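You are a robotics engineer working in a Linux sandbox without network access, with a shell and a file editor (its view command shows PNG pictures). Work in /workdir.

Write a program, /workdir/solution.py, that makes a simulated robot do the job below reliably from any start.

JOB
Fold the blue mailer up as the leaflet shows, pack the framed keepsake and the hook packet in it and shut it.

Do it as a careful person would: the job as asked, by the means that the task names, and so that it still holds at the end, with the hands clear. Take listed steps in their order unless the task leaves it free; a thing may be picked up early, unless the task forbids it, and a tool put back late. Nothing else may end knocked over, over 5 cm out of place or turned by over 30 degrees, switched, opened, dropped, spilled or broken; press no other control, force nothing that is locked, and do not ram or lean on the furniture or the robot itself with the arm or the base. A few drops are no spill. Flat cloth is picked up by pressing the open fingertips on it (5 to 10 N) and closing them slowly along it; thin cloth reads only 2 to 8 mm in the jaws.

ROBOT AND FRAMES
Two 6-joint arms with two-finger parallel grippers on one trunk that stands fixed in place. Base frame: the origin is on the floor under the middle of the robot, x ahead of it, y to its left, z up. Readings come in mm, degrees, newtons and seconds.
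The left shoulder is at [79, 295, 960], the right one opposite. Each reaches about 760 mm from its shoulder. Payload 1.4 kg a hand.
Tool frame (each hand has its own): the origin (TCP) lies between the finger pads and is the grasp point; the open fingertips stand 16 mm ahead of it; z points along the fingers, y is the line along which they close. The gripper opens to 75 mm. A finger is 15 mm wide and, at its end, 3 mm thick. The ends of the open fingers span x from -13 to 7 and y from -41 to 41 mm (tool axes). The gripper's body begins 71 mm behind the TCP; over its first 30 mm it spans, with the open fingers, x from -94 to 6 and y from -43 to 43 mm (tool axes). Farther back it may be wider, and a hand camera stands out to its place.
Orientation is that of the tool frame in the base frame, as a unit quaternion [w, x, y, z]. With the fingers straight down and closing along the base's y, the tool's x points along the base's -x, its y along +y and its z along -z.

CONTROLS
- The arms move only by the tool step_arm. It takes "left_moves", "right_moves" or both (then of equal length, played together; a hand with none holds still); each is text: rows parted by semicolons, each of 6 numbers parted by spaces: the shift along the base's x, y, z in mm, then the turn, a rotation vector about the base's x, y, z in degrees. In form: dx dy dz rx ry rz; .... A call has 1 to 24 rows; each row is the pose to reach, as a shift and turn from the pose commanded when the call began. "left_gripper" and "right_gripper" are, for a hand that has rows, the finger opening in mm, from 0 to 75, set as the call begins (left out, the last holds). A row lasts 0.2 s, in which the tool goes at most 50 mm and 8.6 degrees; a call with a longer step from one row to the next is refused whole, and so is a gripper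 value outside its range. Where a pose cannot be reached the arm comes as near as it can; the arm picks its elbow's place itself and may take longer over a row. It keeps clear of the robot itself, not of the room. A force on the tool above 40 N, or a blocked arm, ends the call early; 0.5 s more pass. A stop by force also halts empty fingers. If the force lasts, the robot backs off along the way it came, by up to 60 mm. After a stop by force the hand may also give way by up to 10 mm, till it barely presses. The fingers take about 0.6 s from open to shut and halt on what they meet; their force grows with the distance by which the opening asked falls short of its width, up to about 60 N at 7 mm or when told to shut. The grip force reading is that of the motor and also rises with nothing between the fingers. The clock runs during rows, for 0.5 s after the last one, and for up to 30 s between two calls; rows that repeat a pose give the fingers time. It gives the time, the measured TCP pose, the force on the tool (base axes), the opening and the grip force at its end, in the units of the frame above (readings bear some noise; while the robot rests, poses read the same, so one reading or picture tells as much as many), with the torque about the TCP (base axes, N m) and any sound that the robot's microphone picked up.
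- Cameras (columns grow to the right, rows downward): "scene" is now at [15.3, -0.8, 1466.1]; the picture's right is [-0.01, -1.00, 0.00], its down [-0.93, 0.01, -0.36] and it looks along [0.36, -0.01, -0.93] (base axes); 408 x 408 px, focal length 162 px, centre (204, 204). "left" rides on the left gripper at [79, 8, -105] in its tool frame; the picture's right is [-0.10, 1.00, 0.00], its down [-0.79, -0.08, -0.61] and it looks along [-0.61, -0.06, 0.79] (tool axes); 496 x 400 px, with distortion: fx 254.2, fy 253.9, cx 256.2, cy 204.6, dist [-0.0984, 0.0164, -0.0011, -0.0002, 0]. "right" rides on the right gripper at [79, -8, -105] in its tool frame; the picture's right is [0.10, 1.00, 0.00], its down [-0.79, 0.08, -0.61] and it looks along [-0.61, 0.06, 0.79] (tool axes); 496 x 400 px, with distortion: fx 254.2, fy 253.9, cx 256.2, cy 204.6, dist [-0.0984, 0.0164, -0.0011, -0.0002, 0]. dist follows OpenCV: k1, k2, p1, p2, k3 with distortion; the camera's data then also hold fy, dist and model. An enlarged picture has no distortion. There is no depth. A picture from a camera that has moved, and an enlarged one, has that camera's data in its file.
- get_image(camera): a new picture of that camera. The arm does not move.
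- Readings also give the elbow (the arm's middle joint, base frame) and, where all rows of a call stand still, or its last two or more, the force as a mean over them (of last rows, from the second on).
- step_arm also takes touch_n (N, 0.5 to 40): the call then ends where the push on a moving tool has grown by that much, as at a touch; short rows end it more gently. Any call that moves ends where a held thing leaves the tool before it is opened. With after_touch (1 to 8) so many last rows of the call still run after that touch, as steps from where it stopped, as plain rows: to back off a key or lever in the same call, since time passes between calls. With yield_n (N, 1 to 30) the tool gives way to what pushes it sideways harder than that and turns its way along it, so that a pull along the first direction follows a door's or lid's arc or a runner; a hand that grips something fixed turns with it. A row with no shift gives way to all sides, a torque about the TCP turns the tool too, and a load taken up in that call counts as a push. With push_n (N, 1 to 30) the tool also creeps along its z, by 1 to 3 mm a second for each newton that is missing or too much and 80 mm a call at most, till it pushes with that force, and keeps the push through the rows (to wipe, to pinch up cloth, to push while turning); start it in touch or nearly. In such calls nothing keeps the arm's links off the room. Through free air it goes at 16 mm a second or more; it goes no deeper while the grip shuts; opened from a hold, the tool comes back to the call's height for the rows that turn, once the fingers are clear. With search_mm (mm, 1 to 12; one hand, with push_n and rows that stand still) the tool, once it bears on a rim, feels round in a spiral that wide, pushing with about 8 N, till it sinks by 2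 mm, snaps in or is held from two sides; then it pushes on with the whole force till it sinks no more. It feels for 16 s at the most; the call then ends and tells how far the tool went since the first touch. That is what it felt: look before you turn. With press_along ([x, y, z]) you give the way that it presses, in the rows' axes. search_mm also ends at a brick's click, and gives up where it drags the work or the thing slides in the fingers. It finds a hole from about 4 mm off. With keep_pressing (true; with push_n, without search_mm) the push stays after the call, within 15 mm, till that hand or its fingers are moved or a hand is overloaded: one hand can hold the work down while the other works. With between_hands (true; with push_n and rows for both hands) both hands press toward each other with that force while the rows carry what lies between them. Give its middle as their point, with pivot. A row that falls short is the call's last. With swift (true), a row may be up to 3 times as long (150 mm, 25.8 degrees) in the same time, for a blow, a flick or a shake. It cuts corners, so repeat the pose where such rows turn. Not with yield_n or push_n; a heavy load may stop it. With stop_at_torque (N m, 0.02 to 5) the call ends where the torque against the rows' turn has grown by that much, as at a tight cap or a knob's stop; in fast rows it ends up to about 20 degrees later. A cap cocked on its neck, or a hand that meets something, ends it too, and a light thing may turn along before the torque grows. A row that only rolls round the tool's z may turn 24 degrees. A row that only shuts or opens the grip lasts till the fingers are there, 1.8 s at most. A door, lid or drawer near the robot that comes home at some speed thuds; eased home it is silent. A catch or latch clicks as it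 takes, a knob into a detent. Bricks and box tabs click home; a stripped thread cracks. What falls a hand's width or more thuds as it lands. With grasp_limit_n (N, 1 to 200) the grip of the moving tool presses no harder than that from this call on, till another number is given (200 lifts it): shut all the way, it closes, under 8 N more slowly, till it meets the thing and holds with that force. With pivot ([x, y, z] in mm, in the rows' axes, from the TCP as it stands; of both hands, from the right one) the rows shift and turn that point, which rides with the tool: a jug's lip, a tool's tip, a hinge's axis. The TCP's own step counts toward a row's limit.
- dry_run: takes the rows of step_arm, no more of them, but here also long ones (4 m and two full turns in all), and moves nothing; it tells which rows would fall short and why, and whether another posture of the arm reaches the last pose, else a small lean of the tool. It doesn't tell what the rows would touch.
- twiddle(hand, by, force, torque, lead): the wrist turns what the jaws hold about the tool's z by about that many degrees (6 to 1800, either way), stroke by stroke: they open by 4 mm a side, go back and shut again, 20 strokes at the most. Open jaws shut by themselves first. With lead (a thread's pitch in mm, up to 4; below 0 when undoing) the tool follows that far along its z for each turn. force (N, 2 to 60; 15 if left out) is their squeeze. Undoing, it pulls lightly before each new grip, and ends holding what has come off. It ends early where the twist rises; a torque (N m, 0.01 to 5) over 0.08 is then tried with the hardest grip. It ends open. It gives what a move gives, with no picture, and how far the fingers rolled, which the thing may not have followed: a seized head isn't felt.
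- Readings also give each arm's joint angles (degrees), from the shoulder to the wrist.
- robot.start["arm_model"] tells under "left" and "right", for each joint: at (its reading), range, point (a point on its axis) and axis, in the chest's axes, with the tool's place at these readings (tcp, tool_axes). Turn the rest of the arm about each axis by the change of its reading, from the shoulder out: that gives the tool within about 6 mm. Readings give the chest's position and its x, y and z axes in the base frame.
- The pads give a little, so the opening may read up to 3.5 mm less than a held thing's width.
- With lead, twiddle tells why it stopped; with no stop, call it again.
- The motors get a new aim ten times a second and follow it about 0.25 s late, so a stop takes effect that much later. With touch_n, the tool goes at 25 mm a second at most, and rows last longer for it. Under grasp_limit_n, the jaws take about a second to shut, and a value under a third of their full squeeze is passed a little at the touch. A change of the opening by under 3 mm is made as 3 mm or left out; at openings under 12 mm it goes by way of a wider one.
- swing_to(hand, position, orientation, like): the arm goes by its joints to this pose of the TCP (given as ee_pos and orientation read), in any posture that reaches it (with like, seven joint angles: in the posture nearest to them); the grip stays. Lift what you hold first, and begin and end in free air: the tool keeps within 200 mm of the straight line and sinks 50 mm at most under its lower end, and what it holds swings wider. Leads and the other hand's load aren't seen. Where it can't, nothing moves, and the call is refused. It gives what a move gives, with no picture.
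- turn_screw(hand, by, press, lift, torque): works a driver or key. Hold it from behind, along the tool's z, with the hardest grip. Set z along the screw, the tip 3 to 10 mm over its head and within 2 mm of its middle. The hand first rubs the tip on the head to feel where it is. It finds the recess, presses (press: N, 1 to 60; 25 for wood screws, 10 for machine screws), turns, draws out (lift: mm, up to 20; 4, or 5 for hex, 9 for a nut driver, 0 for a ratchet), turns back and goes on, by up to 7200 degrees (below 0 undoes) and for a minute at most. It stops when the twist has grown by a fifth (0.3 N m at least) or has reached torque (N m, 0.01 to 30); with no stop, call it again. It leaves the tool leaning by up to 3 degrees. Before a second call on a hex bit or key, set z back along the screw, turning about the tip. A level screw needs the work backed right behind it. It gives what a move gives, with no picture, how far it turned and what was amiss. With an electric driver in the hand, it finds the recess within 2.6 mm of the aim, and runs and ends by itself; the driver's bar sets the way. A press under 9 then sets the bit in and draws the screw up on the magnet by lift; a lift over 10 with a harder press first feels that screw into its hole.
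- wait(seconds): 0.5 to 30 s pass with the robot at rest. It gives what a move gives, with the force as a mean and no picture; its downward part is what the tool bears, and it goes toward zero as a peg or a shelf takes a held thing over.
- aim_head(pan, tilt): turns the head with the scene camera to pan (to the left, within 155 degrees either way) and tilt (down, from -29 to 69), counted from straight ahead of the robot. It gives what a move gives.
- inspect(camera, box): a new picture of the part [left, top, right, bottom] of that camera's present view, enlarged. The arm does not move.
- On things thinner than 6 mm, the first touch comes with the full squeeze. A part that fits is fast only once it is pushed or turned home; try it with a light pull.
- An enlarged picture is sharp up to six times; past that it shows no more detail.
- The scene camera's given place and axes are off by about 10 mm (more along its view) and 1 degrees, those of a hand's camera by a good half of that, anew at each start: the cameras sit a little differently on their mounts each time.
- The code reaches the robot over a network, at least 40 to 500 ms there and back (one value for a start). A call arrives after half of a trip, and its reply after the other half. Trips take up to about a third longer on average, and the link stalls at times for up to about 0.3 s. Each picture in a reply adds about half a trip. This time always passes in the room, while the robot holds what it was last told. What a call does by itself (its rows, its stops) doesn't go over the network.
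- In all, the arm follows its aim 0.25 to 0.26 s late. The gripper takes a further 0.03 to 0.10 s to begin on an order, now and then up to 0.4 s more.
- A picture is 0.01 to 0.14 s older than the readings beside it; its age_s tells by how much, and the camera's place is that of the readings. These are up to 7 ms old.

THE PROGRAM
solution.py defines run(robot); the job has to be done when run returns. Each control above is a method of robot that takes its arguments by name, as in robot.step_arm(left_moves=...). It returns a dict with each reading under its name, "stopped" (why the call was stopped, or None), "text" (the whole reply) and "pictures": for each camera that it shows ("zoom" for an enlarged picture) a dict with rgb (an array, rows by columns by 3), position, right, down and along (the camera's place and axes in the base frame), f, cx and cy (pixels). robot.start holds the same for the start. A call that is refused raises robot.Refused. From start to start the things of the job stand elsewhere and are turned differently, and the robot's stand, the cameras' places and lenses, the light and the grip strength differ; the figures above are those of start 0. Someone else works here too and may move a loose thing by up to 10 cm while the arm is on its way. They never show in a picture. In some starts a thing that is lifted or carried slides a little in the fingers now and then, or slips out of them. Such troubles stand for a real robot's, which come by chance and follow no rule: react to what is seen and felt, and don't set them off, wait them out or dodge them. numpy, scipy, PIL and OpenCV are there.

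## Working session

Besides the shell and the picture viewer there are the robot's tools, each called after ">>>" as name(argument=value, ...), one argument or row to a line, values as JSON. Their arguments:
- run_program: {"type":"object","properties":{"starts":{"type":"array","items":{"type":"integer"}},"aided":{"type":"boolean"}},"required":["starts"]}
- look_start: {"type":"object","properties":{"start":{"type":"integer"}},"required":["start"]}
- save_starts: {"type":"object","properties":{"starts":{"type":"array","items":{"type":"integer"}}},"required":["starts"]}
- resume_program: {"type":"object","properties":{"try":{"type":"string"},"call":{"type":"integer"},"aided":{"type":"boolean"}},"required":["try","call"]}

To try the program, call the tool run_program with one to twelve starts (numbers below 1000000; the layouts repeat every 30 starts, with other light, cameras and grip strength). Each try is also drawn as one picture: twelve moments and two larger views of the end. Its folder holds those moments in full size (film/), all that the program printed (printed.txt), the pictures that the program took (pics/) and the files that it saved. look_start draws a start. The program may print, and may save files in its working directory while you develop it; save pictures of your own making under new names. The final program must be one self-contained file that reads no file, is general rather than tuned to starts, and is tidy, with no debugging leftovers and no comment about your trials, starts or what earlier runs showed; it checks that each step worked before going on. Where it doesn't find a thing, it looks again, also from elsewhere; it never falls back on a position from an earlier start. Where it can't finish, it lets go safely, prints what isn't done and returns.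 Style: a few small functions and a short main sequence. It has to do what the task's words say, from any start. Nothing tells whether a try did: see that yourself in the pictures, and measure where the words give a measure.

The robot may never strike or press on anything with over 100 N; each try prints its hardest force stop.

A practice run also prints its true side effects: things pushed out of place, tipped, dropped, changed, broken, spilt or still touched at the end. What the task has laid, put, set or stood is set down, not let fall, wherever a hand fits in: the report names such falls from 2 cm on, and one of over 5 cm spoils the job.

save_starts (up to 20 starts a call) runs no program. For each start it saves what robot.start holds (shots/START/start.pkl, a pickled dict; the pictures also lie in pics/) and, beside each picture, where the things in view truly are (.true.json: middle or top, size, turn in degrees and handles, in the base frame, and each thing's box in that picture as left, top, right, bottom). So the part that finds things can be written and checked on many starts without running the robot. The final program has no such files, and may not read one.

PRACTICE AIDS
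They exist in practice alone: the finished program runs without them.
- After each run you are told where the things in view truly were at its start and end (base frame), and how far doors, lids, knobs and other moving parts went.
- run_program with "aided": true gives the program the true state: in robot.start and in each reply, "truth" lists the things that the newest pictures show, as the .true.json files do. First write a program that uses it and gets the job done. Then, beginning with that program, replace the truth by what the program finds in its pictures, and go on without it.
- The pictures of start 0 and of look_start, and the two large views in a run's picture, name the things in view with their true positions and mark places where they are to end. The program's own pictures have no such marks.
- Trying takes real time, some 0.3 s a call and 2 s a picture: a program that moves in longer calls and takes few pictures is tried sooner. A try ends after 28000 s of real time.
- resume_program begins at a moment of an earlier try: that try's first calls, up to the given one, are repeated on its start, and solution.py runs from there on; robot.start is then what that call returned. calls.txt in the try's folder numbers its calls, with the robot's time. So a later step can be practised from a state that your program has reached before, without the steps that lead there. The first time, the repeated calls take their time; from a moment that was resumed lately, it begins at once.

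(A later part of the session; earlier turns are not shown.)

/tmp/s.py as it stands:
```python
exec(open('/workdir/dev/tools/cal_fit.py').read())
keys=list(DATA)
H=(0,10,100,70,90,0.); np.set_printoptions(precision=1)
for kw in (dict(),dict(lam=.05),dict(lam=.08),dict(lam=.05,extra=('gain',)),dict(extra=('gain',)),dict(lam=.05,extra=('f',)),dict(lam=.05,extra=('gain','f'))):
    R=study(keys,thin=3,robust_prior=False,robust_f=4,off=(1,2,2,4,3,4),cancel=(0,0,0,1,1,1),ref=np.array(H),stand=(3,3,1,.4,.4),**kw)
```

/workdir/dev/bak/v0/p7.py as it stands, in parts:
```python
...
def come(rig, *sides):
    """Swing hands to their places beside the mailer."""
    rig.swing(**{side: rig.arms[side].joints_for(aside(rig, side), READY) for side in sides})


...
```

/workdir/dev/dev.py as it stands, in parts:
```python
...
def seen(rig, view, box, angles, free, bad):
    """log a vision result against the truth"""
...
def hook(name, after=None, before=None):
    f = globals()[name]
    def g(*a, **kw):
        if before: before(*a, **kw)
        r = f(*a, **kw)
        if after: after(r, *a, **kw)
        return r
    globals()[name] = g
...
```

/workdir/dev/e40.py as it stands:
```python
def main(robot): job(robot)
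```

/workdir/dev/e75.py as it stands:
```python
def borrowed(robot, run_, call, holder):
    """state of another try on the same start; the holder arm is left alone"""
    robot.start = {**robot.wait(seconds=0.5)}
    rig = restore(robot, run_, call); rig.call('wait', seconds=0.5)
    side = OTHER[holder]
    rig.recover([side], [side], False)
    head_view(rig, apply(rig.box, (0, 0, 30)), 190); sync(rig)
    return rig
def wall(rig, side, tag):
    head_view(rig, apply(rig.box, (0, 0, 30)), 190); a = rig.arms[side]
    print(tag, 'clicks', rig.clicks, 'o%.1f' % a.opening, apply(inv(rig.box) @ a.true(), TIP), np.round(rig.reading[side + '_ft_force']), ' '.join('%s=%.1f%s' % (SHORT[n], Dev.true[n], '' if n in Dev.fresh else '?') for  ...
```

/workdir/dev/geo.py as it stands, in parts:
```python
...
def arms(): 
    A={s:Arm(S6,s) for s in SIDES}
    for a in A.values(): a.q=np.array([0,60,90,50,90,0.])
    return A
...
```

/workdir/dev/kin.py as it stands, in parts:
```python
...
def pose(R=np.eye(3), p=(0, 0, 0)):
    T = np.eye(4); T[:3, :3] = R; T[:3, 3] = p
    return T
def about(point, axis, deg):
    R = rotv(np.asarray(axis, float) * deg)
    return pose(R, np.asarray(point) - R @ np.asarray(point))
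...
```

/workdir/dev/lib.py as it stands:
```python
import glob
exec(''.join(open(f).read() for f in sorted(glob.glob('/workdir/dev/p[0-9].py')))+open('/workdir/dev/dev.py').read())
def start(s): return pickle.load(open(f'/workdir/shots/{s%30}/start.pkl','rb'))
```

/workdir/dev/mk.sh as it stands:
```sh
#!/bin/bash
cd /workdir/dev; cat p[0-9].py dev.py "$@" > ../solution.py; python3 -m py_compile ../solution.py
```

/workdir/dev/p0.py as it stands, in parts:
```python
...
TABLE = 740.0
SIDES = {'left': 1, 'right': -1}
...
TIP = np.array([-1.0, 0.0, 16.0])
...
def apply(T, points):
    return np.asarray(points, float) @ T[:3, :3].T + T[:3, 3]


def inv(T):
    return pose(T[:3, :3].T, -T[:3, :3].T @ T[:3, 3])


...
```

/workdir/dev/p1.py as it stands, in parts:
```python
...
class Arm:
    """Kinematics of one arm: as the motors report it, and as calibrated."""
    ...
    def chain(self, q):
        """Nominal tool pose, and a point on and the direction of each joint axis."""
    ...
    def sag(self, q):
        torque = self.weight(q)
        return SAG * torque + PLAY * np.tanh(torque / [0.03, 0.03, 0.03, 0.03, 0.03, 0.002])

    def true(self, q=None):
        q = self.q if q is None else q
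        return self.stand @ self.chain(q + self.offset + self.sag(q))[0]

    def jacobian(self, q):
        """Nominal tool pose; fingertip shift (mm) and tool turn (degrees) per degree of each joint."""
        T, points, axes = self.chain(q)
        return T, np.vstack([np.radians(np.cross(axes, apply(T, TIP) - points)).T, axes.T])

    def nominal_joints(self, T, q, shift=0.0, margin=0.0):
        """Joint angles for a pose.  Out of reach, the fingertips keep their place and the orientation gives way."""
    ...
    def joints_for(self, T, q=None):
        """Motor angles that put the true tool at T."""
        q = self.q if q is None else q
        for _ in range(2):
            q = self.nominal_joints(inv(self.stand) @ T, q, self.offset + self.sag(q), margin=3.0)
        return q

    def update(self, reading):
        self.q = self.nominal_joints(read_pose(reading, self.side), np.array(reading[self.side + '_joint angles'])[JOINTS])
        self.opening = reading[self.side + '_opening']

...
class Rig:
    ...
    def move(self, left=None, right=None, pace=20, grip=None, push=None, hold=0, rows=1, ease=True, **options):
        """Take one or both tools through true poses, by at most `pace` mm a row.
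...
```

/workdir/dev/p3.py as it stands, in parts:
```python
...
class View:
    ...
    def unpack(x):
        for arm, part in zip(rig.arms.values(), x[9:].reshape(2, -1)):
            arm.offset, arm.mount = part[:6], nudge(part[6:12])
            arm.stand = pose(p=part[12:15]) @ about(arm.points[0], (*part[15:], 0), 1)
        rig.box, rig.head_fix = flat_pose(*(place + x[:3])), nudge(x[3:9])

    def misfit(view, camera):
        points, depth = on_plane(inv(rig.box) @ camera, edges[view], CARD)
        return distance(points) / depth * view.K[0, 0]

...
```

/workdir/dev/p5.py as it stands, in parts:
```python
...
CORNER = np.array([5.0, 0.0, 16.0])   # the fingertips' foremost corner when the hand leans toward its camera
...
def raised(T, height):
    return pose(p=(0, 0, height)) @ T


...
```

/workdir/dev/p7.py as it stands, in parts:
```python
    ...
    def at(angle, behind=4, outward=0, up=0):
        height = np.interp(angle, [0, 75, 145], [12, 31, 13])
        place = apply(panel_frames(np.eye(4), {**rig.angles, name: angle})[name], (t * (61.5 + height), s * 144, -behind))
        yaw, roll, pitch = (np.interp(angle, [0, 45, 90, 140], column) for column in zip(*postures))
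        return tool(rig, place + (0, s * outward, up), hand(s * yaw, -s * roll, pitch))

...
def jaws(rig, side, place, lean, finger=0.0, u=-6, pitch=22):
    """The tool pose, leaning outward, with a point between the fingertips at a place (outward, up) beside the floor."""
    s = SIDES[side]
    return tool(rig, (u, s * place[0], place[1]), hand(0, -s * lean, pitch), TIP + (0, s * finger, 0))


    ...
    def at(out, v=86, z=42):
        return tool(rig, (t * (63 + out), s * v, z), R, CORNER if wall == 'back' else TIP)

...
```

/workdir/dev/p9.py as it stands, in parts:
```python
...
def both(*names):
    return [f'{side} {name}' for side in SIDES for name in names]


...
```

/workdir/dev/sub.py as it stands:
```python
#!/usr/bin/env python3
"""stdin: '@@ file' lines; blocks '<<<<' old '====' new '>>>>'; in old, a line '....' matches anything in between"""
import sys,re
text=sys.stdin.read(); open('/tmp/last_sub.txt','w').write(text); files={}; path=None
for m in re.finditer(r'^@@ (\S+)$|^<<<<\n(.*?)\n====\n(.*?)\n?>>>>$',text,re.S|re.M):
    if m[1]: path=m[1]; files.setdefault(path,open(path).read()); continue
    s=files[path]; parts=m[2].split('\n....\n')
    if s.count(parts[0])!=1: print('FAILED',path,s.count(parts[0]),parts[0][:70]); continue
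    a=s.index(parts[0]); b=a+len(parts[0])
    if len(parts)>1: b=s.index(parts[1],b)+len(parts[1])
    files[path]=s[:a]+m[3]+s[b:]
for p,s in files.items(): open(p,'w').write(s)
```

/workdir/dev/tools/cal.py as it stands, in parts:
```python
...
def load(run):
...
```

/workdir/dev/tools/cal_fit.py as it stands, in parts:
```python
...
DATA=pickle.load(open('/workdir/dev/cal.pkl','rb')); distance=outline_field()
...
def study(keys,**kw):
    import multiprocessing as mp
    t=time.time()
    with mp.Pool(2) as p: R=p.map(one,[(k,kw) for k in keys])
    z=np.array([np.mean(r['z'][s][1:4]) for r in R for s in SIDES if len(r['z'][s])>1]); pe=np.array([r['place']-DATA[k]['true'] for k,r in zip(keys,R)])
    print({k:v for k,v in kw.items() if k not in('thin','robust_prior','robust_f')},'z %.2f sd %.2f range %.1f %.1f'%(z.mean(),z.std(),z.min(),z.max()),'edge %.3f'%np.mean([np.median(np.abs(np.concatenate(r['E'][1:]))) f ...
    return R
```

View /tmp/a.png

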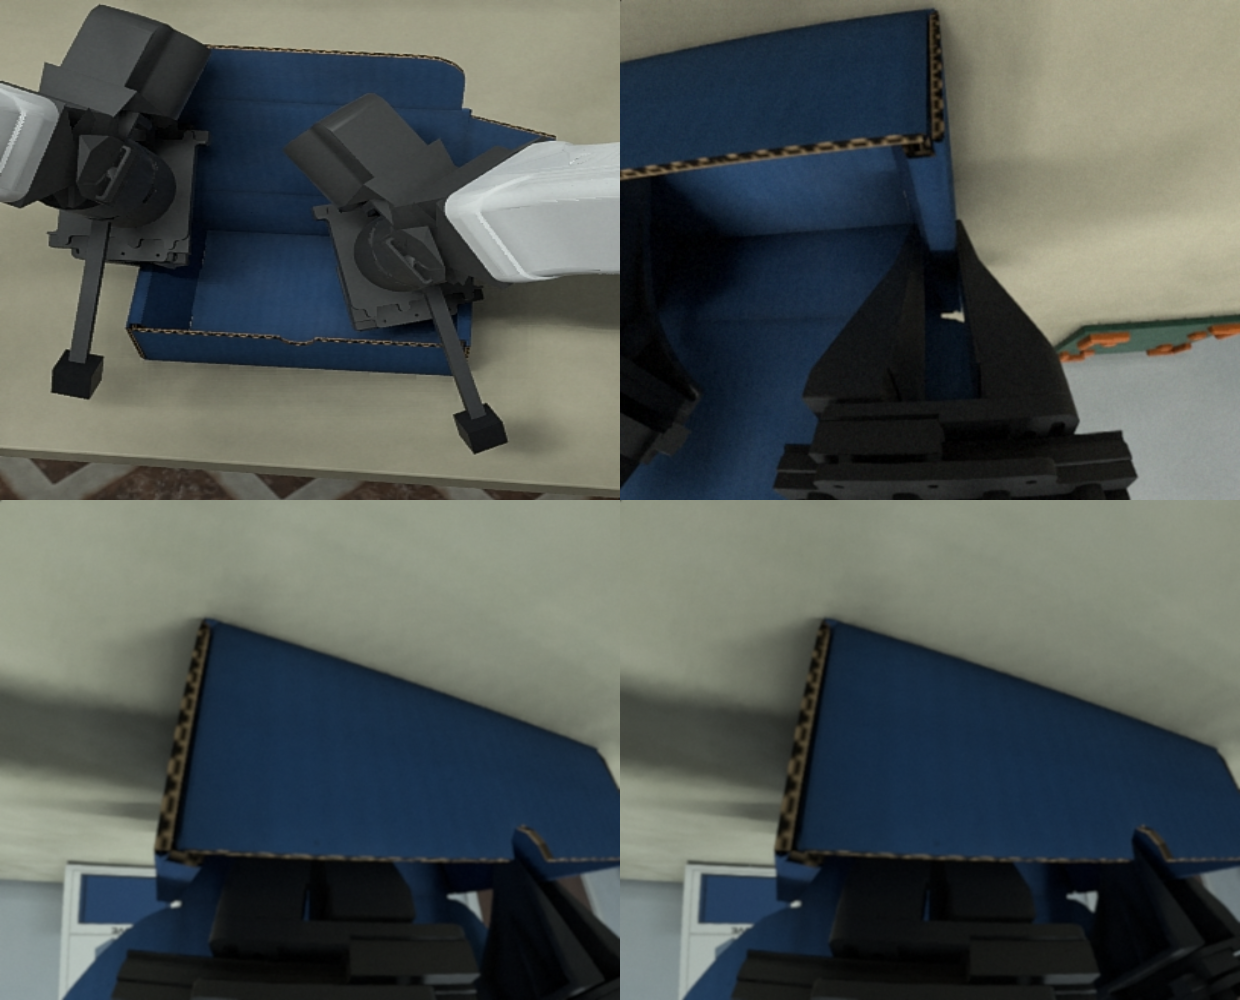

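```bash
cd /workdir/dev; pkill -f /tmp/s.py; cat > e76.py <<'E'
def main(robot):
    rig = borrowed(robot, '088_start313', 312, 'right'); side = 'left'
    def go(way, opening=None, tag='', **options):
        rig.move(grip=None if opening is None else {side: opening}, **{side: way}, **options); wall(rig, side, tag)
    wall(rig, side, 'start')
    astride = jaws(rig, side, (100, 25), 0)
    for _ in range(3):
        if rig.arms[side].opening < 11.5: break
        go(jaws(rig, side, (105, 16), 0, 15), 30, 'down', rows=3, push={side: (0, 0, -6)}, grasp_limit_n=200)
        go(jaws(rig, side, (105, 16), 0, 15), None, 'relax', rows=2, push={side: (0, 0, 1)})
        go(jaws(rig, side, (100, 18), 0), 0, 'squeeze', hold=6, grasp_limit_n=45, push={side: (0, 0, 4)})
    go(astride, 14, 'open', hold=3, grasp_limit_n=200)
    go(astride, 0, 'sq', hold=6, grasp_limit_n=12)
    for force in (8, 14, 19, 24):
        if rig.clicks < 4: go(raised(astride, -4), None, force, push={side: (0, 0, -force)}, hold=2)
E
./mk.sh e75.py e76.py
```

```text
(no output)
```

>>> resume_program(
  try="087_start313",
  call=349,
  aided=true,
)

```text
start 313: the program ran to its end; ended at 853 s after 15 calls; force stops 0; side effects: mailer is still touched; mailer left side is still touched; mailer left inner is still touched; mailer flap is still touched; picture: runs/090_start313/film.png
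truly, at the start (base frame, mm): blue mailer middle [402.0, 137.0, 741.0], turned -71.0 degrees; framed keepsake middle [450.0, -352.0, 754.0], turned -137.0 degrees; blue mailer inside top [406.0, 138.0, 743.0], turned -71.0 degrees; hook packet middle [385.0, -270.0, 754.0], turned -146.0 degrees; blue mailer front wall middle [316.0, 107.0, 741.0], turned to 0.0 degrees (shut 90.0, open 0.0); blue mailer left front ear middle [275.0, 228.0, 741.0], turned to -0.0 degrees (shut 90.0, open 0.0); blue mailer right front ear middle [358.0, -13.0, 741.0], turned to -0.0 degrees (shut 90.0, open 0.0); blue mailer left outer wall middle [359.0, 263.0, 741.0], turned to 0.0 degrees (shut 90.0, open 0.0); blue mailer right outer wall middle [446.0, 10.0, 741.0], turned to 0.0 degrees (shut 90.0, open 0.0); blue mailer left wall top middle [348.0, 295.0, 741.0], turned to 0.0 degrees (shut 90.0, open 0.0); blue mailer back wall middle [490.0, 167.0, 741.0], turned to -0.0 degrees (shut 90.0, open 0.0); blue mailer right wall top middle [457.0, -22.0, 741.0], turned to 0.0 degrees (shut 90.0, open 0.0); blue mailer left inner wall middle [337.0, 327.0, 741.0], turned to 0.0 degrees (shut 90.0, open 0.0); blue mailer left back ear middle [447.0, 287.0, 741.0], turned to 0.0 degrees (shut 90.0, open 0.0); blue mailer right back ear middle [530.0, 46.0, 741.0], turned to 0.0 degrees (shut 90.0, open 0.0); blue mailer right inner wall middle [468.0, -53.0, 741.0], turned to 0.0 degrees (shut 90.0, open 0.0)
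truly, at the end (base frame, mm): blue mailer middle [395.0, 90.0, 741.0], turned -89.0 degrees; blue mailer inside top [399.0, 90.0, 743.0], turned -89.0 degrees; blue mailer left inner wall middle [393.0, 187.0, 774.0], turned to 100.3 degrees (shut 90.0, open 0.0); blue mailer left outer wall middle [393.0, 193.0, 772.0], turned to 90.0 degrees (shut 90.0, open 0.0); blue mailer left front ear middle [358.0, 189.0, 771.0], turned to 89.6 degrees (shut 90.0, open 0.0); blue mailer left wall top middle [393.0, 190.0, 803.0], turned to 80.1 degrees (shut 90.0, open 0.0); blue mailer right front ear middle [362.0, -11.0, 771.0], turned to 89.5 degrees (shut 90.0, open 0.0); blue mailer right inner wall middle [396.0, -7.0, 774.0], turned to 98.9 degrees (shut 90.0, open 0.0); blue mailer right outer wall middle [396.0, -14.0, 772.0], turned to 89.6 degrees (shut 90.0, open 0.0); blue mailer front wall middle [333.0, 89.0, 772.0], turned to 88.9 degrees (shut 90.0, open 0.0); blue mailer right wall top middle [396.0, -10.0, 803.0], turned to 80.3 degrees (shut 90.0, open 0.0); blue mailer right back ear middle [431.0, -10.0, 772.0], turned to 89.5 degrees (shut 90.0, open 0.0); blue mailer back wall middle [457.0, 91.0, 772.0], turned to 87.9 degrees (shut 90.0, open 0.0); blue mailer left lid wing middle [456.0, 205.0, 864.0], turned to -0.6 degrees (shut 90.0, open 0.0); blue mailer lid middle [457.0, 91.0, 862.0], turned to 3.1 degrees (shut 90.0, open 0.0); blue mailer right lid wing middle [459.0, -24.0, 864.0], turned to 1.3 degrees (shut 90.0, open 0.0)
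truly, parts that move: blue mailer front wall turns from 90 (shut) to 0 (open) degrees: 0 at the start, 0 to 88.9 on the way, 88.9 at the end; blue mailer left front ear turns from 90 (shut) to 0 (open) degrees: -0 at the start, -0 to 89.6 on the way, 89.6 at the end; blue mailer right front ear turns from 90 (shut) to 0 (open) degrees: -0 at the start, -0 to 89.5 on the way, 89.5 at the end; blue mailer left outer wall turns from 90 (shut) to 0 (open) degrees: 0 at the start, 0 to 90 on the way, 90 at the end; blue mailer right outer wall turns from 90 (shut) to 0 (open) degrees: 0 at the start, 0 to 89.6 on the way, 89.6 at the end; blue mailer left wall top turns from 90 (shut) to 0 (open) degrees: 0 at the start, 0 to 93.4 on the way, 80.1 at the end; blue mailer back wall turns from 90 (shut) to 0 (open) degrees: -0 at the start, -0 to 87.9 on the way, 87.9 at the end; blue mailer right wall top turns from 90 (shut) to 0 (open) degrees: 0 at the start, 0 to 80.3 on the way, 80.3 at the end
```

```bash
cat /workdir/runs/090_start313/out.txt; tail -2 /tmp/s.out
```

```text
start clicks 2 o15.3 [ 8.1 95.9 42.8] [-1.  1.  4.] lo=90.0 lr=89.0 li=73.9 F=87.9 B=87.8
down clicks 2 o30.6 [-13.3  90.6   6.5] [1. 0. 3.] lo=89.0 lr=93.4 li=68.0 F=87.9 B=87.8
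relax clicks 2 o28.2 [-7.2 90.8 16.6] [ 1. -0. -5.] lo=89.2 lr=92.5 li=66.6 F=87.9 B=87.8
squeeze clicks 2 o8.5 [ -6.4 100.3  18.5] [ 6. -2. -2.] lo=90.0 lr=71.6 li=108.6 F=87.7 B=87.6
open clicks 2 o13.6 [-4.1 98.6 26.3] [ 0. -1. -3.] lo=89.6 lr=78.5 li=100.7 F=87.7 B=87.6
   NOTE 325 heard: click, click
sq clicks 4 o8.8 [ -4.4 100.8  26.3] [ 5. -3.  0.] lo=90.0 lr=80.1 li=100.3 F=88.9 B=87.9
real 42 s
{'stand': (3, 3, 1, 0.4, 0.4), 'lam': 0.05, 'extra': ('gain',)} z 3.54 sd 0.88 range 0.4 5.6 edge 0.647 fing 0.43 place sd [1.9 2.4] 291s
{'stand': (3, 3, 1, 0.4, 0.4), 'extra': ('gain',)} z 3.64 sd 0.82 range 1.6 5.6 edge 0.644 fing 0.40 place sd [2.8 2.9] 283s
```

```bash
cd /workdir/dev; ./sub.py <<'E'
@@ p7.py
<<<<
def roll_side(rig, side, clicks):
    """Raise an outer wall, roll the inner wall over the ears and squeeze until its tabs are in their slots."""
    def go(way, opening=None, **options):
        rig.move(grip=None if opening is None else {side: opening}, **{side: way}, **options)

    come(rig, side)
====
def mover(rig, side):
    """A shorthand for moving one hand and setting its opening."""
    return lambda way, opening=None, **options: rig.move(grip=None if opening is None else {side: opening}, **{side: way}, **options)


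def roll_side(rig, side):
    """Raise an outer wall and roll the inner wall over the ears, ending with the fingers astride both."""
    go = mover(rig, side)
    come(rig, side)
>>>>
<<<<
    astride = jaws(rig, side, (100, 25), 0)
    for squeeze in (12, 16, 20):
        go(astride, 0, hold=6, grasp_limit_n=45)
====


def snap_tabs(rig, side, clicks):
    """Squeeze a rolled wall and stroke it downward until its tabs are in their slots."""
    go, astride, low = mover(rig, side), jaws(rig, side, (100, 25), 0), jaws(rig, side, (105, 16), 0, 15)
    for squeeze in (12, 16, 20):
        go(astride, 0, hold=6, grasp_limit_n=45)
        if rig.arms[side].opening > 11.5:   # the tabs are wedged against the floor: grip lower down and ease them up
            go(low, 30, rows=3, push={side: (0, 0, -6)}, grasp_limit_n=200)
            go(low, rows=2, push={side: (0, 0, 1)})
            go(raised(astride, -7), 0, hold=6, push={side: (0, 0, 4)}, grasp_limit_n=45)
>>>>
<<<<
    roll_side(rig, side, clicks)
====
    roll_side(rig, side)
    snap_tabs(rig, side, clicks)
>>>>
@@ dev.py
<<<<
hook('roll_side',
====
hook('snap_tabs',
>>>>
@@ p6.py
<<<<
    rig.move(left=at(-3, 75, -3), pace=4)
    felt = np.clip((arm.true() - at(-3, 75))[2, 3], 0, 3)
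====
    for depth in (3, 6):
        rig.move(left=at(-3, 75, -depth), pace=4)
        if (arm.true() - arm.goal)[2, 3] > 1.5:
            break
    felt = min((arm.true() - at(-3, 75))[2, 3], 3)
>>>>
@@ p3.py
<<<<
def fit_calibration(rig, place, hand_views, scene_view):
====
def tamed(errors, scale):
    """Errors of which those far beyond the scale count for little in a sum of squares."""
    return np.sign(errors) * scale * np.sqrt(np.log1p((errors / scale) ** 2))


def fit_calibration(rig, place, hand_views, scene_view):
>>>>
<<<<
    arm_spread = [1.0, 2, 2, 2.5, 2.5, 2.5] + [6, 6, 9, 0.6, 0.6, 0.6] + [1.5, 1.5, 0.7, 0.4, 0.4]
====
    arm_spread = [1.0, 2, 2, 4, 3, 4] + [6, 6, 9, 0.6, 0.6, 0.6] + [3, 3, 1, 0.4, 0.4]
>>>>
<<<<
            arm.stand = pose(p=part[12:15]) @ about(arm.points[0], (*part[15:], 0), 1)
====
            zeroing = (arm.chain(HOME)[0] - arm.chain(HOME + arm.offset * (0, 0, 0, 1, 1, 1))[0])[:3, 3]
            arm.stand = pose(p=zeroing + part[12:15]) @ about(arm.points[0], (*part[15:], 0), 1)
>>>>
<<<<
    def residuals(x):
        unpack(x)
        parts = [misfit(scene_view, scene_view.pose @ rig.head_fix)]
====
    def errors(x):
        """Pixels by which the outline and the fingertips are off."""
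        unpack(x)
        outline, tips = [misfit(scene_view, scene_view.pose @ rig.head_fix)], []
>>>>
<<<<
            parts += [misfit(v, arm.stand
====
            outline += [misfit(v, arm.stand
>>>>
<<<<
                parts.append(np.tile(254 * (seen / seen[2] - ray)[:2], 25))
        return np.concatenate(parts + [np.tile(x / spread, 9)])
====
                tips.extend(views[0].K[0, 0] * (seen / seen[2] - ray)[:2])
        return np.concatenate(outline), np.array(tips)

    def residuals(x, scale):
        outline, tips = errors(x)
        return np.r_[tamed(outline, scale), 5 * tamed(tips, 4 * scale), 3 * x / spread]
>>>>
<<<<
        fit = least_squares(residuals, x, loss='cauchy', f_scale=scale, x_scale=spread, max_nfev=12)
        x = fit.x
    unpack(x)
    return np.mean(np.abs(fit.fun) < 2)
====
        x = least_squares(residuals, x, args=(scale,), x_scale=spread, max_nfev=12).x
    return np.mean(np.abs(errors(x)[0]) < 2)
>>>>
<<<<
def park(rig, *sides):
====
HOME = np.array([0, 10, 100, 70, 90, 0.0])   # in this posture the tool is where it is read, however its wrist is off


def park(rig, *sides):
>>>>
E
cat > /tmp/f.py <<'E'
exec(open('/workdir/dev/tools/cal_fit.py').read()); __name__='x'; exec(open('/workdir/dev/tools/cal.py').read())
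for k,D in DATA.items():
    if k[-3:] not in ('325','295','252','312','308','230','249','263','218'): continue
    rig,views,scene,log,states=load(k); t=time.time()
    fit_calibration(rig,np.array(D['true'])+(-14,11,2),views,scene)
    print('   ',k,D['true'],np.array([np.mean([apply(rig.arms[s].true(q),CORNER)[2]-TABLE for q in D['touches'][s][1:4]]) for s in SIDES]),'%.1fs'%(time.time()-t))
E
python3 /tmp/f.py; ./mk.sh e40.py
```

```text
calibration share 0.83 0 [484.  207.2  10.3] [-0.6 -1.   0.6  1.1  1.  -1.2] [ 1.   0.  -1.6  3.9  1.8 -2.4]
    062_start218 (484.0, 198.0, 9.0) [4.2 4.2] 6.9s
calibration share 0.81 0 [364.4 144.5   3.2] [ 0.6 -1.   0.1  2.4  2.   1.3] [ 0.1 -1.1  0.7 -2.4  0.2  2.2]
    062_start230 (367.0, 147.0, 3.0) [0.5 2.8] 7.5s
calibration share 0.89 0 [442.8 162.1 -24.2] [ 0.  -1.3  0.3  0.3 -0.1 -3. ] [ 0.2 -1.5  0.9 -2.3  2.   2.1]
    063_start249 (445.0, 162.0, -24.0) [5.5 3.5] 6.5s
calibration share 0.70 0 [497.8 254.2 -11.6] [ 1.6  1.2 -0.9  4.1 -0.5 -2.9] [-0.5 -2.   0.7  2.4 -0.6  0.2]
    063_start252 (490.0, 264.0, -11.0) [6.4 1.8] 7.6s
calibration share 0.79 0 [457.2  99.4   0.2] [-0.4 -1.4  0.3  1.3 -0.4 -2.9] [-0.2 -0.9  0.6  0.8 -0.   6.5]
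    063_start263 (456.0, 99.0, 0.0) [3.8 2.9] 7.6s
calibration share 0.76 0 [451.6 150.6   6.3] [ 0.5  0.5 -1.6  5.5  0.3 -1.4] [-0.9 -1.6  0.8  0.1 -0.2 -5.4]
    077_start295 (447.0, 157.0, 7.0) [2.2 2.8] 7.8s
calibration share 0.82 0 [479.1 202.    9.7] [-0.1 -1.4  1.2  0.8  1.1 -1.6] [ 0.8 -0.2 -0.4  2.8  1.5 -2.5]
    082_start308 (484.0, 198.0, 9.0) [4.5 2.4] 7.9s
calibration share 0.75 0 [491.7 259.9 -10.5] [ 0.7 -0.  -0.5  4.8 -0.4  0.1] [-0.2 -2.9  1.1  2.5 -0.6  0.4]
    088_start312 (490.0, 263.0, -11.0) [2.6 3.7] 7.8s
calibration share 0.81 0 [448.4 153.2   6.5] [ 0.6 -0.5 -1.   5.4  0.4 -1. ] [-0.4 -1.8  0.8  0.2 -0.1 -4.6]
    088_start325 (447.0, 157.0, 7.0) [1.1 2.8] 7.4s
```

```bash
cd /workdir/dev; cat > /tmp/s.py <<'E'
exec(open('/workdir/dev/tools/cal_fit.py').read())
keys=[k for k in DATA if int(k.split('start')[1])%30 in(12,25,8)]; print([k[-3:] for k in keys])
for k in keys: DATA[k]['place']=np.array(DATA[k]['true'])+(-14,11,2)
H=(0,10,100,70,90,0.); np.set_printoptions(precision=1)
out=[]
for kw in (dict(),dict(lam=.04)):
    R=study(keys,thin=1,robust_prior=False,robust_f=4,off=(1,2,2,4,3,4),cancel=(0,0,0,1,1,1),ref=np.array(H),stand=(3,3,1,.4,.4),**kw)
    print('  z',np.array([np.mean(r['z'][s][1:4]) for r in R for s in SIDES]),'\n share',np.array([100*np.mean(np.abs(np.concatenate(r['E']))<2) for r in R]))
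E
timeout 575 python3 /tmp/s.py 2>/dev/null | sed "s/'off'.*0\.\]), //; s/np.float64//g"
```

```text
['188', '192', '218', '222', '248', '252', '295', '308', '312', '325']
{'stand': (3, 3, 1, 0.4, 0.4)} z 3.13 sd 1.21 range 1.1 6.4 edge 0.948 fing 0.53 place sd [3.5 5.8] 39s
  z [3.5 4.4 1.7 3.7 4.2 4.2 2.6 1.8 3.4 2.8 6.4 1.8 2.2 2.8 4.5 2.4 2.6 3.7 1.1 2.8] 
 share [83.1 76.1 82.9 77.9 82.2 70.3 76.3 82.2 74.7 81. ]
{'stand': (3, 3, 1, 0.4, 0.4), 'lam': 0.04} z 3.02 sd 0.79 range 1.7 4.4 edge 0.897 fing 0.72 place sd [2.1 2.6] 39s
  z [3.7 3.3 1.8 3.9 4.4 3.1 2.9 2.2 3.7 1.7 3.  2.1 3.2 2.3 4.4 2.2 2.6 3.7 3.5 2.7] 
 share [84.5 77.6 85.4 79.4 83.9 79.  79.4 85.3 77.1 82.2]
```

```bash
cd /workdir/dev; ./sub.py <<'E'
@@ p1.py
<<<<
        self.offset, self.stand, self.mount = np.zeros(6), np.eye(4), np.eye(4)
====
        self.offset, self.zeroing, self.stand, self.mount = np.zeros(6), np.zeros(3), np.eye(4), np.eye(4)
>>>>
<<<<
    def true(self, q=None):
        q = self.q if q is None else q
        return self.stand @ self.chain(q + self.offset + self.sag(q))[0]
====
    def shifting(self, q):
        """Degrees of each joint per mm by which the tool is shifted without turning."""
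        J = self.jacobian(q)[1] * np.repeat([1, 17.5], 3)[:, None]
        return (J.T @ np.linalg.inv(J @ J.T + 0.5 * np.eye(6)))[:, :3]

    def unread(self, q):
        """Degrees by which the joints truly differ from their readings."""
        return self.offset + self.sag(q) + self.shifting(q) @ self.zeroing

    def true(self, q=None):
        q = self.q if q is None else q
        return self.stand @ self.chain(q + self.unread(q))[0]
>>>>
<<<<
        for _ in range(2):
            q = self.nominal_joints(inv(self.stand) @ T, q, self.offset + self.sag(q), margin=3.0)
====
        for _ in range(4):
            last, q = q, self.nominal_joints(inv(self.stand) @ T, q, self.unread(q), margin=3.0)
            if np.abs(q - last).max() < 0.3:
                break
>>>>
@@ p3.py
<<<<
    bent = {view: view.q + rig.arms[side].sag(view.q) for side, views in hand_views.items() for view in views}
====
>>>>
<<<<
            zeroing = (arm.chain(HOME)[0] - arm.chain(HOME + arm.offset * (0, 0, 0, 1, 1, 1))[0])[:3, 3]
            arm.stand = pose(p=zeroing + part[12:15]) @ about(arm.points[0], (*part[15:], 0), 1)
====
            arm.zeroing = (arm.chain(HOME)[0] - arm.chain(HOME + arm.offset * (0, 0, 0, 1, 1, 1))[0])[:3, 3]
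            arm.stand = pose(p=part[12:15]) @ about(arm.points[0], (*part[15:], 0), 1)
>>>>
<<<<
misfit(v, arm.stand @ arm.chain(bent[v] + arm.offset)[0] @ v.seat @ arm.mount)
====
misfit(v, arm.true(v.q) @ v.seat @ arm.mount)
>>>>
E
echo "Arm.zeroing = np.zeros(3)" >> dev.py
grep -n "\.stand\|\.offset\|\.sag(" p[0-9].py; grep -n "def fit_calibration" -A46 p3.py; python3 /tmp/f.py
```

```text
p1.py:28:        self.offset, self.zeroing, self.stand, self.mount = np.zeros(6), np.zeros(3), np.eye(4), np.eye(4)
p1.py:60:        return self.offset + self.sag(q) + self.shifting(q) @ self.zeroing
p1.py:64:        return self.stand @ self.chain(q + self.unread(q))[0]
p1.py:97:            last, q = q, self.nominal_joints(inv(self.stand) @ T, q, self.unread(q), margin=3.0)
p3.py:173:            arm.offset, arm.mount = part[:6], nudge(part[6:12])
p3.py:174:            arm.zeroing = (arm.chain(HOME)[0] - arm.chain(HOME + arm.offset * (0, 0, 0, 1, 1, 1))[0])[:3, 3]
p3.py:175:            arm.stand = pose(p=part[12:15]) @ about(arm.points[0], (*part[15:], 0), 1)
162:def fit_calibration(rig, place, hand_views, scene_view):
163-    """Fit joint offsets, camera mounts and the blank's pose to the blank's outline.  Returns the share that fits."""
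164-    distance = outline_field()
165-    edges = {view: blank_edge(view) for view in [scene_view] + sum(hand_views.values(), [])}
166-
167-    fingers = {side: finger_points(views) for side, views in hand_views.items()}
168-    arm_spread = [1.0, 2, 2, 4, 3, 4] + [6, 6, 9, 0.6, 0.6, 0.6] + [3, 3, 1, 0.4, 0.4]
169-    spread = np.array([30, 30, 3] + [10, 10, 20, 1, 1, 1] + arm_spread * 2)
170-
171-    def unpack(x):
172-        for arm, part in zip(rig.arms.values(), x[9:].reshape(2, -1)):
173-            arm.offset, arm.mount = part[:6], nudge(part[6:12])
174-            arm.zeroing = (arm.chain(HOME)[0] - arm.chain(HOME + arm.offset * (0, 0, 0, 1, 1, 1))[0])[:3, 3]
175-            arm.stand = pose(p=part[12:15]) @ about(arm.points[0], (*part[15:], 0), 1)
176-        rig.box, rig.head_fix = flat_pose(*(place + x[:3])), nudge(x[3:9])
177-
178-    def misfit(view, camera):
179-        points, depth = on_plane(inv(rig.box) @ camera, edges[view], CARD)
180-        return distance(points) / depth * view.K[0, 0]
181-
182-    def errors(x):
183-        """Pixels by which the outline and the fingertips are off."""
184-        unpack(x)
185-        outline, tips = [misfit(scene_view, scene_view.pose @ rig.head_fix)], []
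186-        for side, views in hand_views.items():
187-            arm = rig.arms[side]
188-            outline += [misfit(v, arm.true(v.q) @ v.seat @ arm.mount) for v in views]
189-            for ray, point in fingers[side]:
190-                seen = apply(inv(views[0].seat @ arm.mount), point)
191-                tips.extend(views[0].K[0, 0] * (seen / seen[2] - ray)[:2])
192-        return np.concatenate(outline), np.array(tips)
193-
194-    def residuals(x, scale):
195-        outline, tips = errors(x)
196-        return np.r_[tamed(outline, scale), 5 * tamed(tips, 4 * scale), 3 * x / spread]
197-
198-    x = np.zeros(len(spread))
199-    for scale in (20, 6, 2, 1):
200-        x = least_squares(residuals, x, args=(scale,), x_scale=spread, max_nfev=12).x
201-    return np.mean(np.abs(errors(x)[0]) < 2)
202-
203-
204-def calibrate(rig):
205-    """Find the blank and, with it as the pattern, learn where the hands and cameras truly are."""
206-    park(rig)
207-    rig.move(grip={'left': 75, 'right': 75}, grasp_limit_n=200)
208-    for pan, tilt in ((5, 62), (5, 62), (25, 55), (-20, 55), (5, 62)):
calibration share 0.85 0 [479.5 200.    9.6] [ 0.1 -1.2  1.   0.9  1.  -1.1] [ 0.5 -1.1  0.6  2.8  1.5 -2.3]
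    062_start218 (484.0, 198.0, 9.0) [4.4 3.1] 19.2s
calibration share 0.79 0 [364.3 147.2   3.3] [ 0.3 -1.3  0.4  2.1  2.   1.2] [ 0.3 -0.7  0.3 -2.2  0.3  2.2]
    062_start230 (367.0, 147.0, 3.0) [1.1 3. ] 19.3s
calibration share 0.88 0 [443.1 163.6 -24.1] [-0.1 -1.4  0.4  0.3 -0.1 -3. ] [ 0.3 -1.3  0.7 -2.1  2.1  2.2]
    063_start249 (445.0, 162.0, -24.0) [5.6 3.7] 20.6s
calibration share 0.79 0 [490.8 258.4 -11.2] [ 0.9  0.3 -0.3  4.5 -0.8 -2.1] [-0.2 -2.1  1.3  2.  -0.6  0.3]
    063_start252 (490.0, 264.0, -11.0) [3.  2.1] 19.1s
calibration share 0.79 0 [454.6 101.    0.4] [-0.5 -1.7  0.9  0.9 -0.5 -3. ] [ 0.  -0.9  0.6  0.7 -0.1  6.7]
    063_start263 (456.0, 99.0, 0.0) [4.  2.9] 19.7s
calibration share 0.79 0 [444.9 154.1   6.6] [ 0.2 -0.8 -0.1  4.6  0.3 -1.2] [-0.4 -1.5  1.3 -0.4 -0.2 -5.3]
    077_start295 (447.0, 157.0, 7.0) [3.2 2.3] 21.2s
calibration share 0.85 0 [477.3 199.2   9.4] [ 0.2 -1.6  1.3  0.8  1.1 -1.6] [ 0.6 -0.7  0.5  2.3  1.4 -2.6]
    082_start308 (484.0, 198.0, 9.0) [4.4 2.2] 20.4s
calibration share 0.77 0 [486.4 261.7 -10.4] [ 0.4 -0.9  0.6  4.3 -0.5  0.3] [-0.  -3.3  1.8  2.1 -0.6  0.4]
    088_start312 (490.0, 263.0, -11.0) [2.6 3.7] 19.3s
calibration share 0.82 0 [445.8 153.5   6.6] [ 0.4 -1.2 -0.3  5.2  0.3 -1.4] [-0.3 -2.   1.1  0.1 -0.1 -4.5]
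    088_start325 (447.0, 157.0, 7.0) [3.5 2.7] 21.2s
```

```bash
cd /workdir/dev; ./sub.py <<'E'
@@ p3.py
<<<<
 + sum(hand_views.values(), [])}

====
 + sum(hand_views.values(), [])}
    bent = {view: view.q + rig.arms[side].sag(view.q) for side, views in hand_views.items() for view in views}
    shifting = {view: rig.arms[side].shifting(view.q) for side, views in hand_views.items() for view in views}
>>>>
<<<<
            outline += [misfit(v, arm.true(v.q) @ v.seat @ arm.mount) for v in views]
====
            for view in views:
                q = bent[view] + arm.offset + shifting[view] @ arm.zeroing
                outline.append(misfit(view, arm.stand @ arm.chain(q)[0] @ view.seat @ arm.mount))
>>>>
E
sed -n 162,171p p3.py; python3 /tmp/f.py | tail -4
cat > /tmp/g.py <<'E'
exec(open('/workdir/dev/tools/cal_fit.py').read()); __name__='x'; exec(open('/workdir/dev/tools/cal.py').read())
# all goals of a full run, solved with the new calibration of the worst arms
k='088_start312'; rig,views,scene,log,states=load(k); old={s:Arm.__new__(Arm) for s in SIDES}
for s in SIDES: old[s].__dict__.update(rig.arms[s].__dict__)
fit_calibration(rig,np.array(DATA[k]['true']),views,scene)
for s,a in rig.arms.items():
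    print(s,a.zeroing)
    for arm in (old[s],a):
        t=time.time(); g=np.array([np.linalg.norm(apply(arm.true(arm.joints_for(l[4][s][2],p[4][s][0]))-l[4][s][2],TIP)) for p,l in zip(log[140:],log[141:])]); print('  ',np.percentile(g,(50,90,99,100))*10,'(0.1 mm)',round(time.time()-t,1))
E
python3 /tmp/g.py; ./mk.sh e40.py
```

```text
def fit_calibration(rig, place, hand_views, scene_view):
    """Fit joint offsets, camera mounts and the blank's pose to the blank's outline.  Returns the share that fits."""
    distance = outline_field()
    edges = {view: blank_edge(view) for view in [scene_view] + sum(hand_views.values(), [])}
    bent = {view: view.q + rig.arms[side].sag(view.q) for side, views in hand_views.items() for view in views}
    shifting = {view: rig.arms[side].shifting(view.q) for side, views in hand_views.items() for view in views}
    fingers = {side: finger_points(views) for side, views in hand_views.items()}
    arm_spread = [1.0, 2, 2, 4, 3, 4] + [6, 6, 9, 0.6, 0.6, 0.6] + [3, 3, 1, 0.4, 0.4]
    spread = np.array([30, 30, 3] + [10, 10, 20, 1, 1, 1] + arm_spread * 2)

calibration share 0.77 0 [486.4 261.7 -10.4] [ 0.4 -0.9  0.6  4.3 -0.5  0.3] [-0.  -3.3  1.8  2.1 -0.6  0.4]
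    088_start312 (490.0, 263.0, -11.0) [2.6 3.7] 7.2s
calibration share 0.82 0 [445.8 153.5   6.6] [ 0.4 -1.2 -0.3  5.2  0.3 -1.4] [-0.3 -2.   1.1  0.1 -0.1 -4.5]
    088_start325 (447.0, 157.0, 7.0) [3.5 2.7] 7.9s
calibration share 0.77 0 [486.6 261.3 -10.4] [ 0.4 -0.9  0.6  4.3 -0.5  0.3] [-0.1 -3.3  1.8  2.1 -0.6  0.4]
left [18.   1.7 -4. ]
   [0.  0.1 0.2 0.7] (0.1 mm) 1.5
   [0.3 0.4 0.5 0.8] (0.1 mm) 2.0
right [ 8.7 -2.1 -1.8]
   [0.  0.1 0.2 0.3] (0.1 mm) 1.5
   [0.  0.1 0.2 0.4] (0.1 mm) 1.8
```

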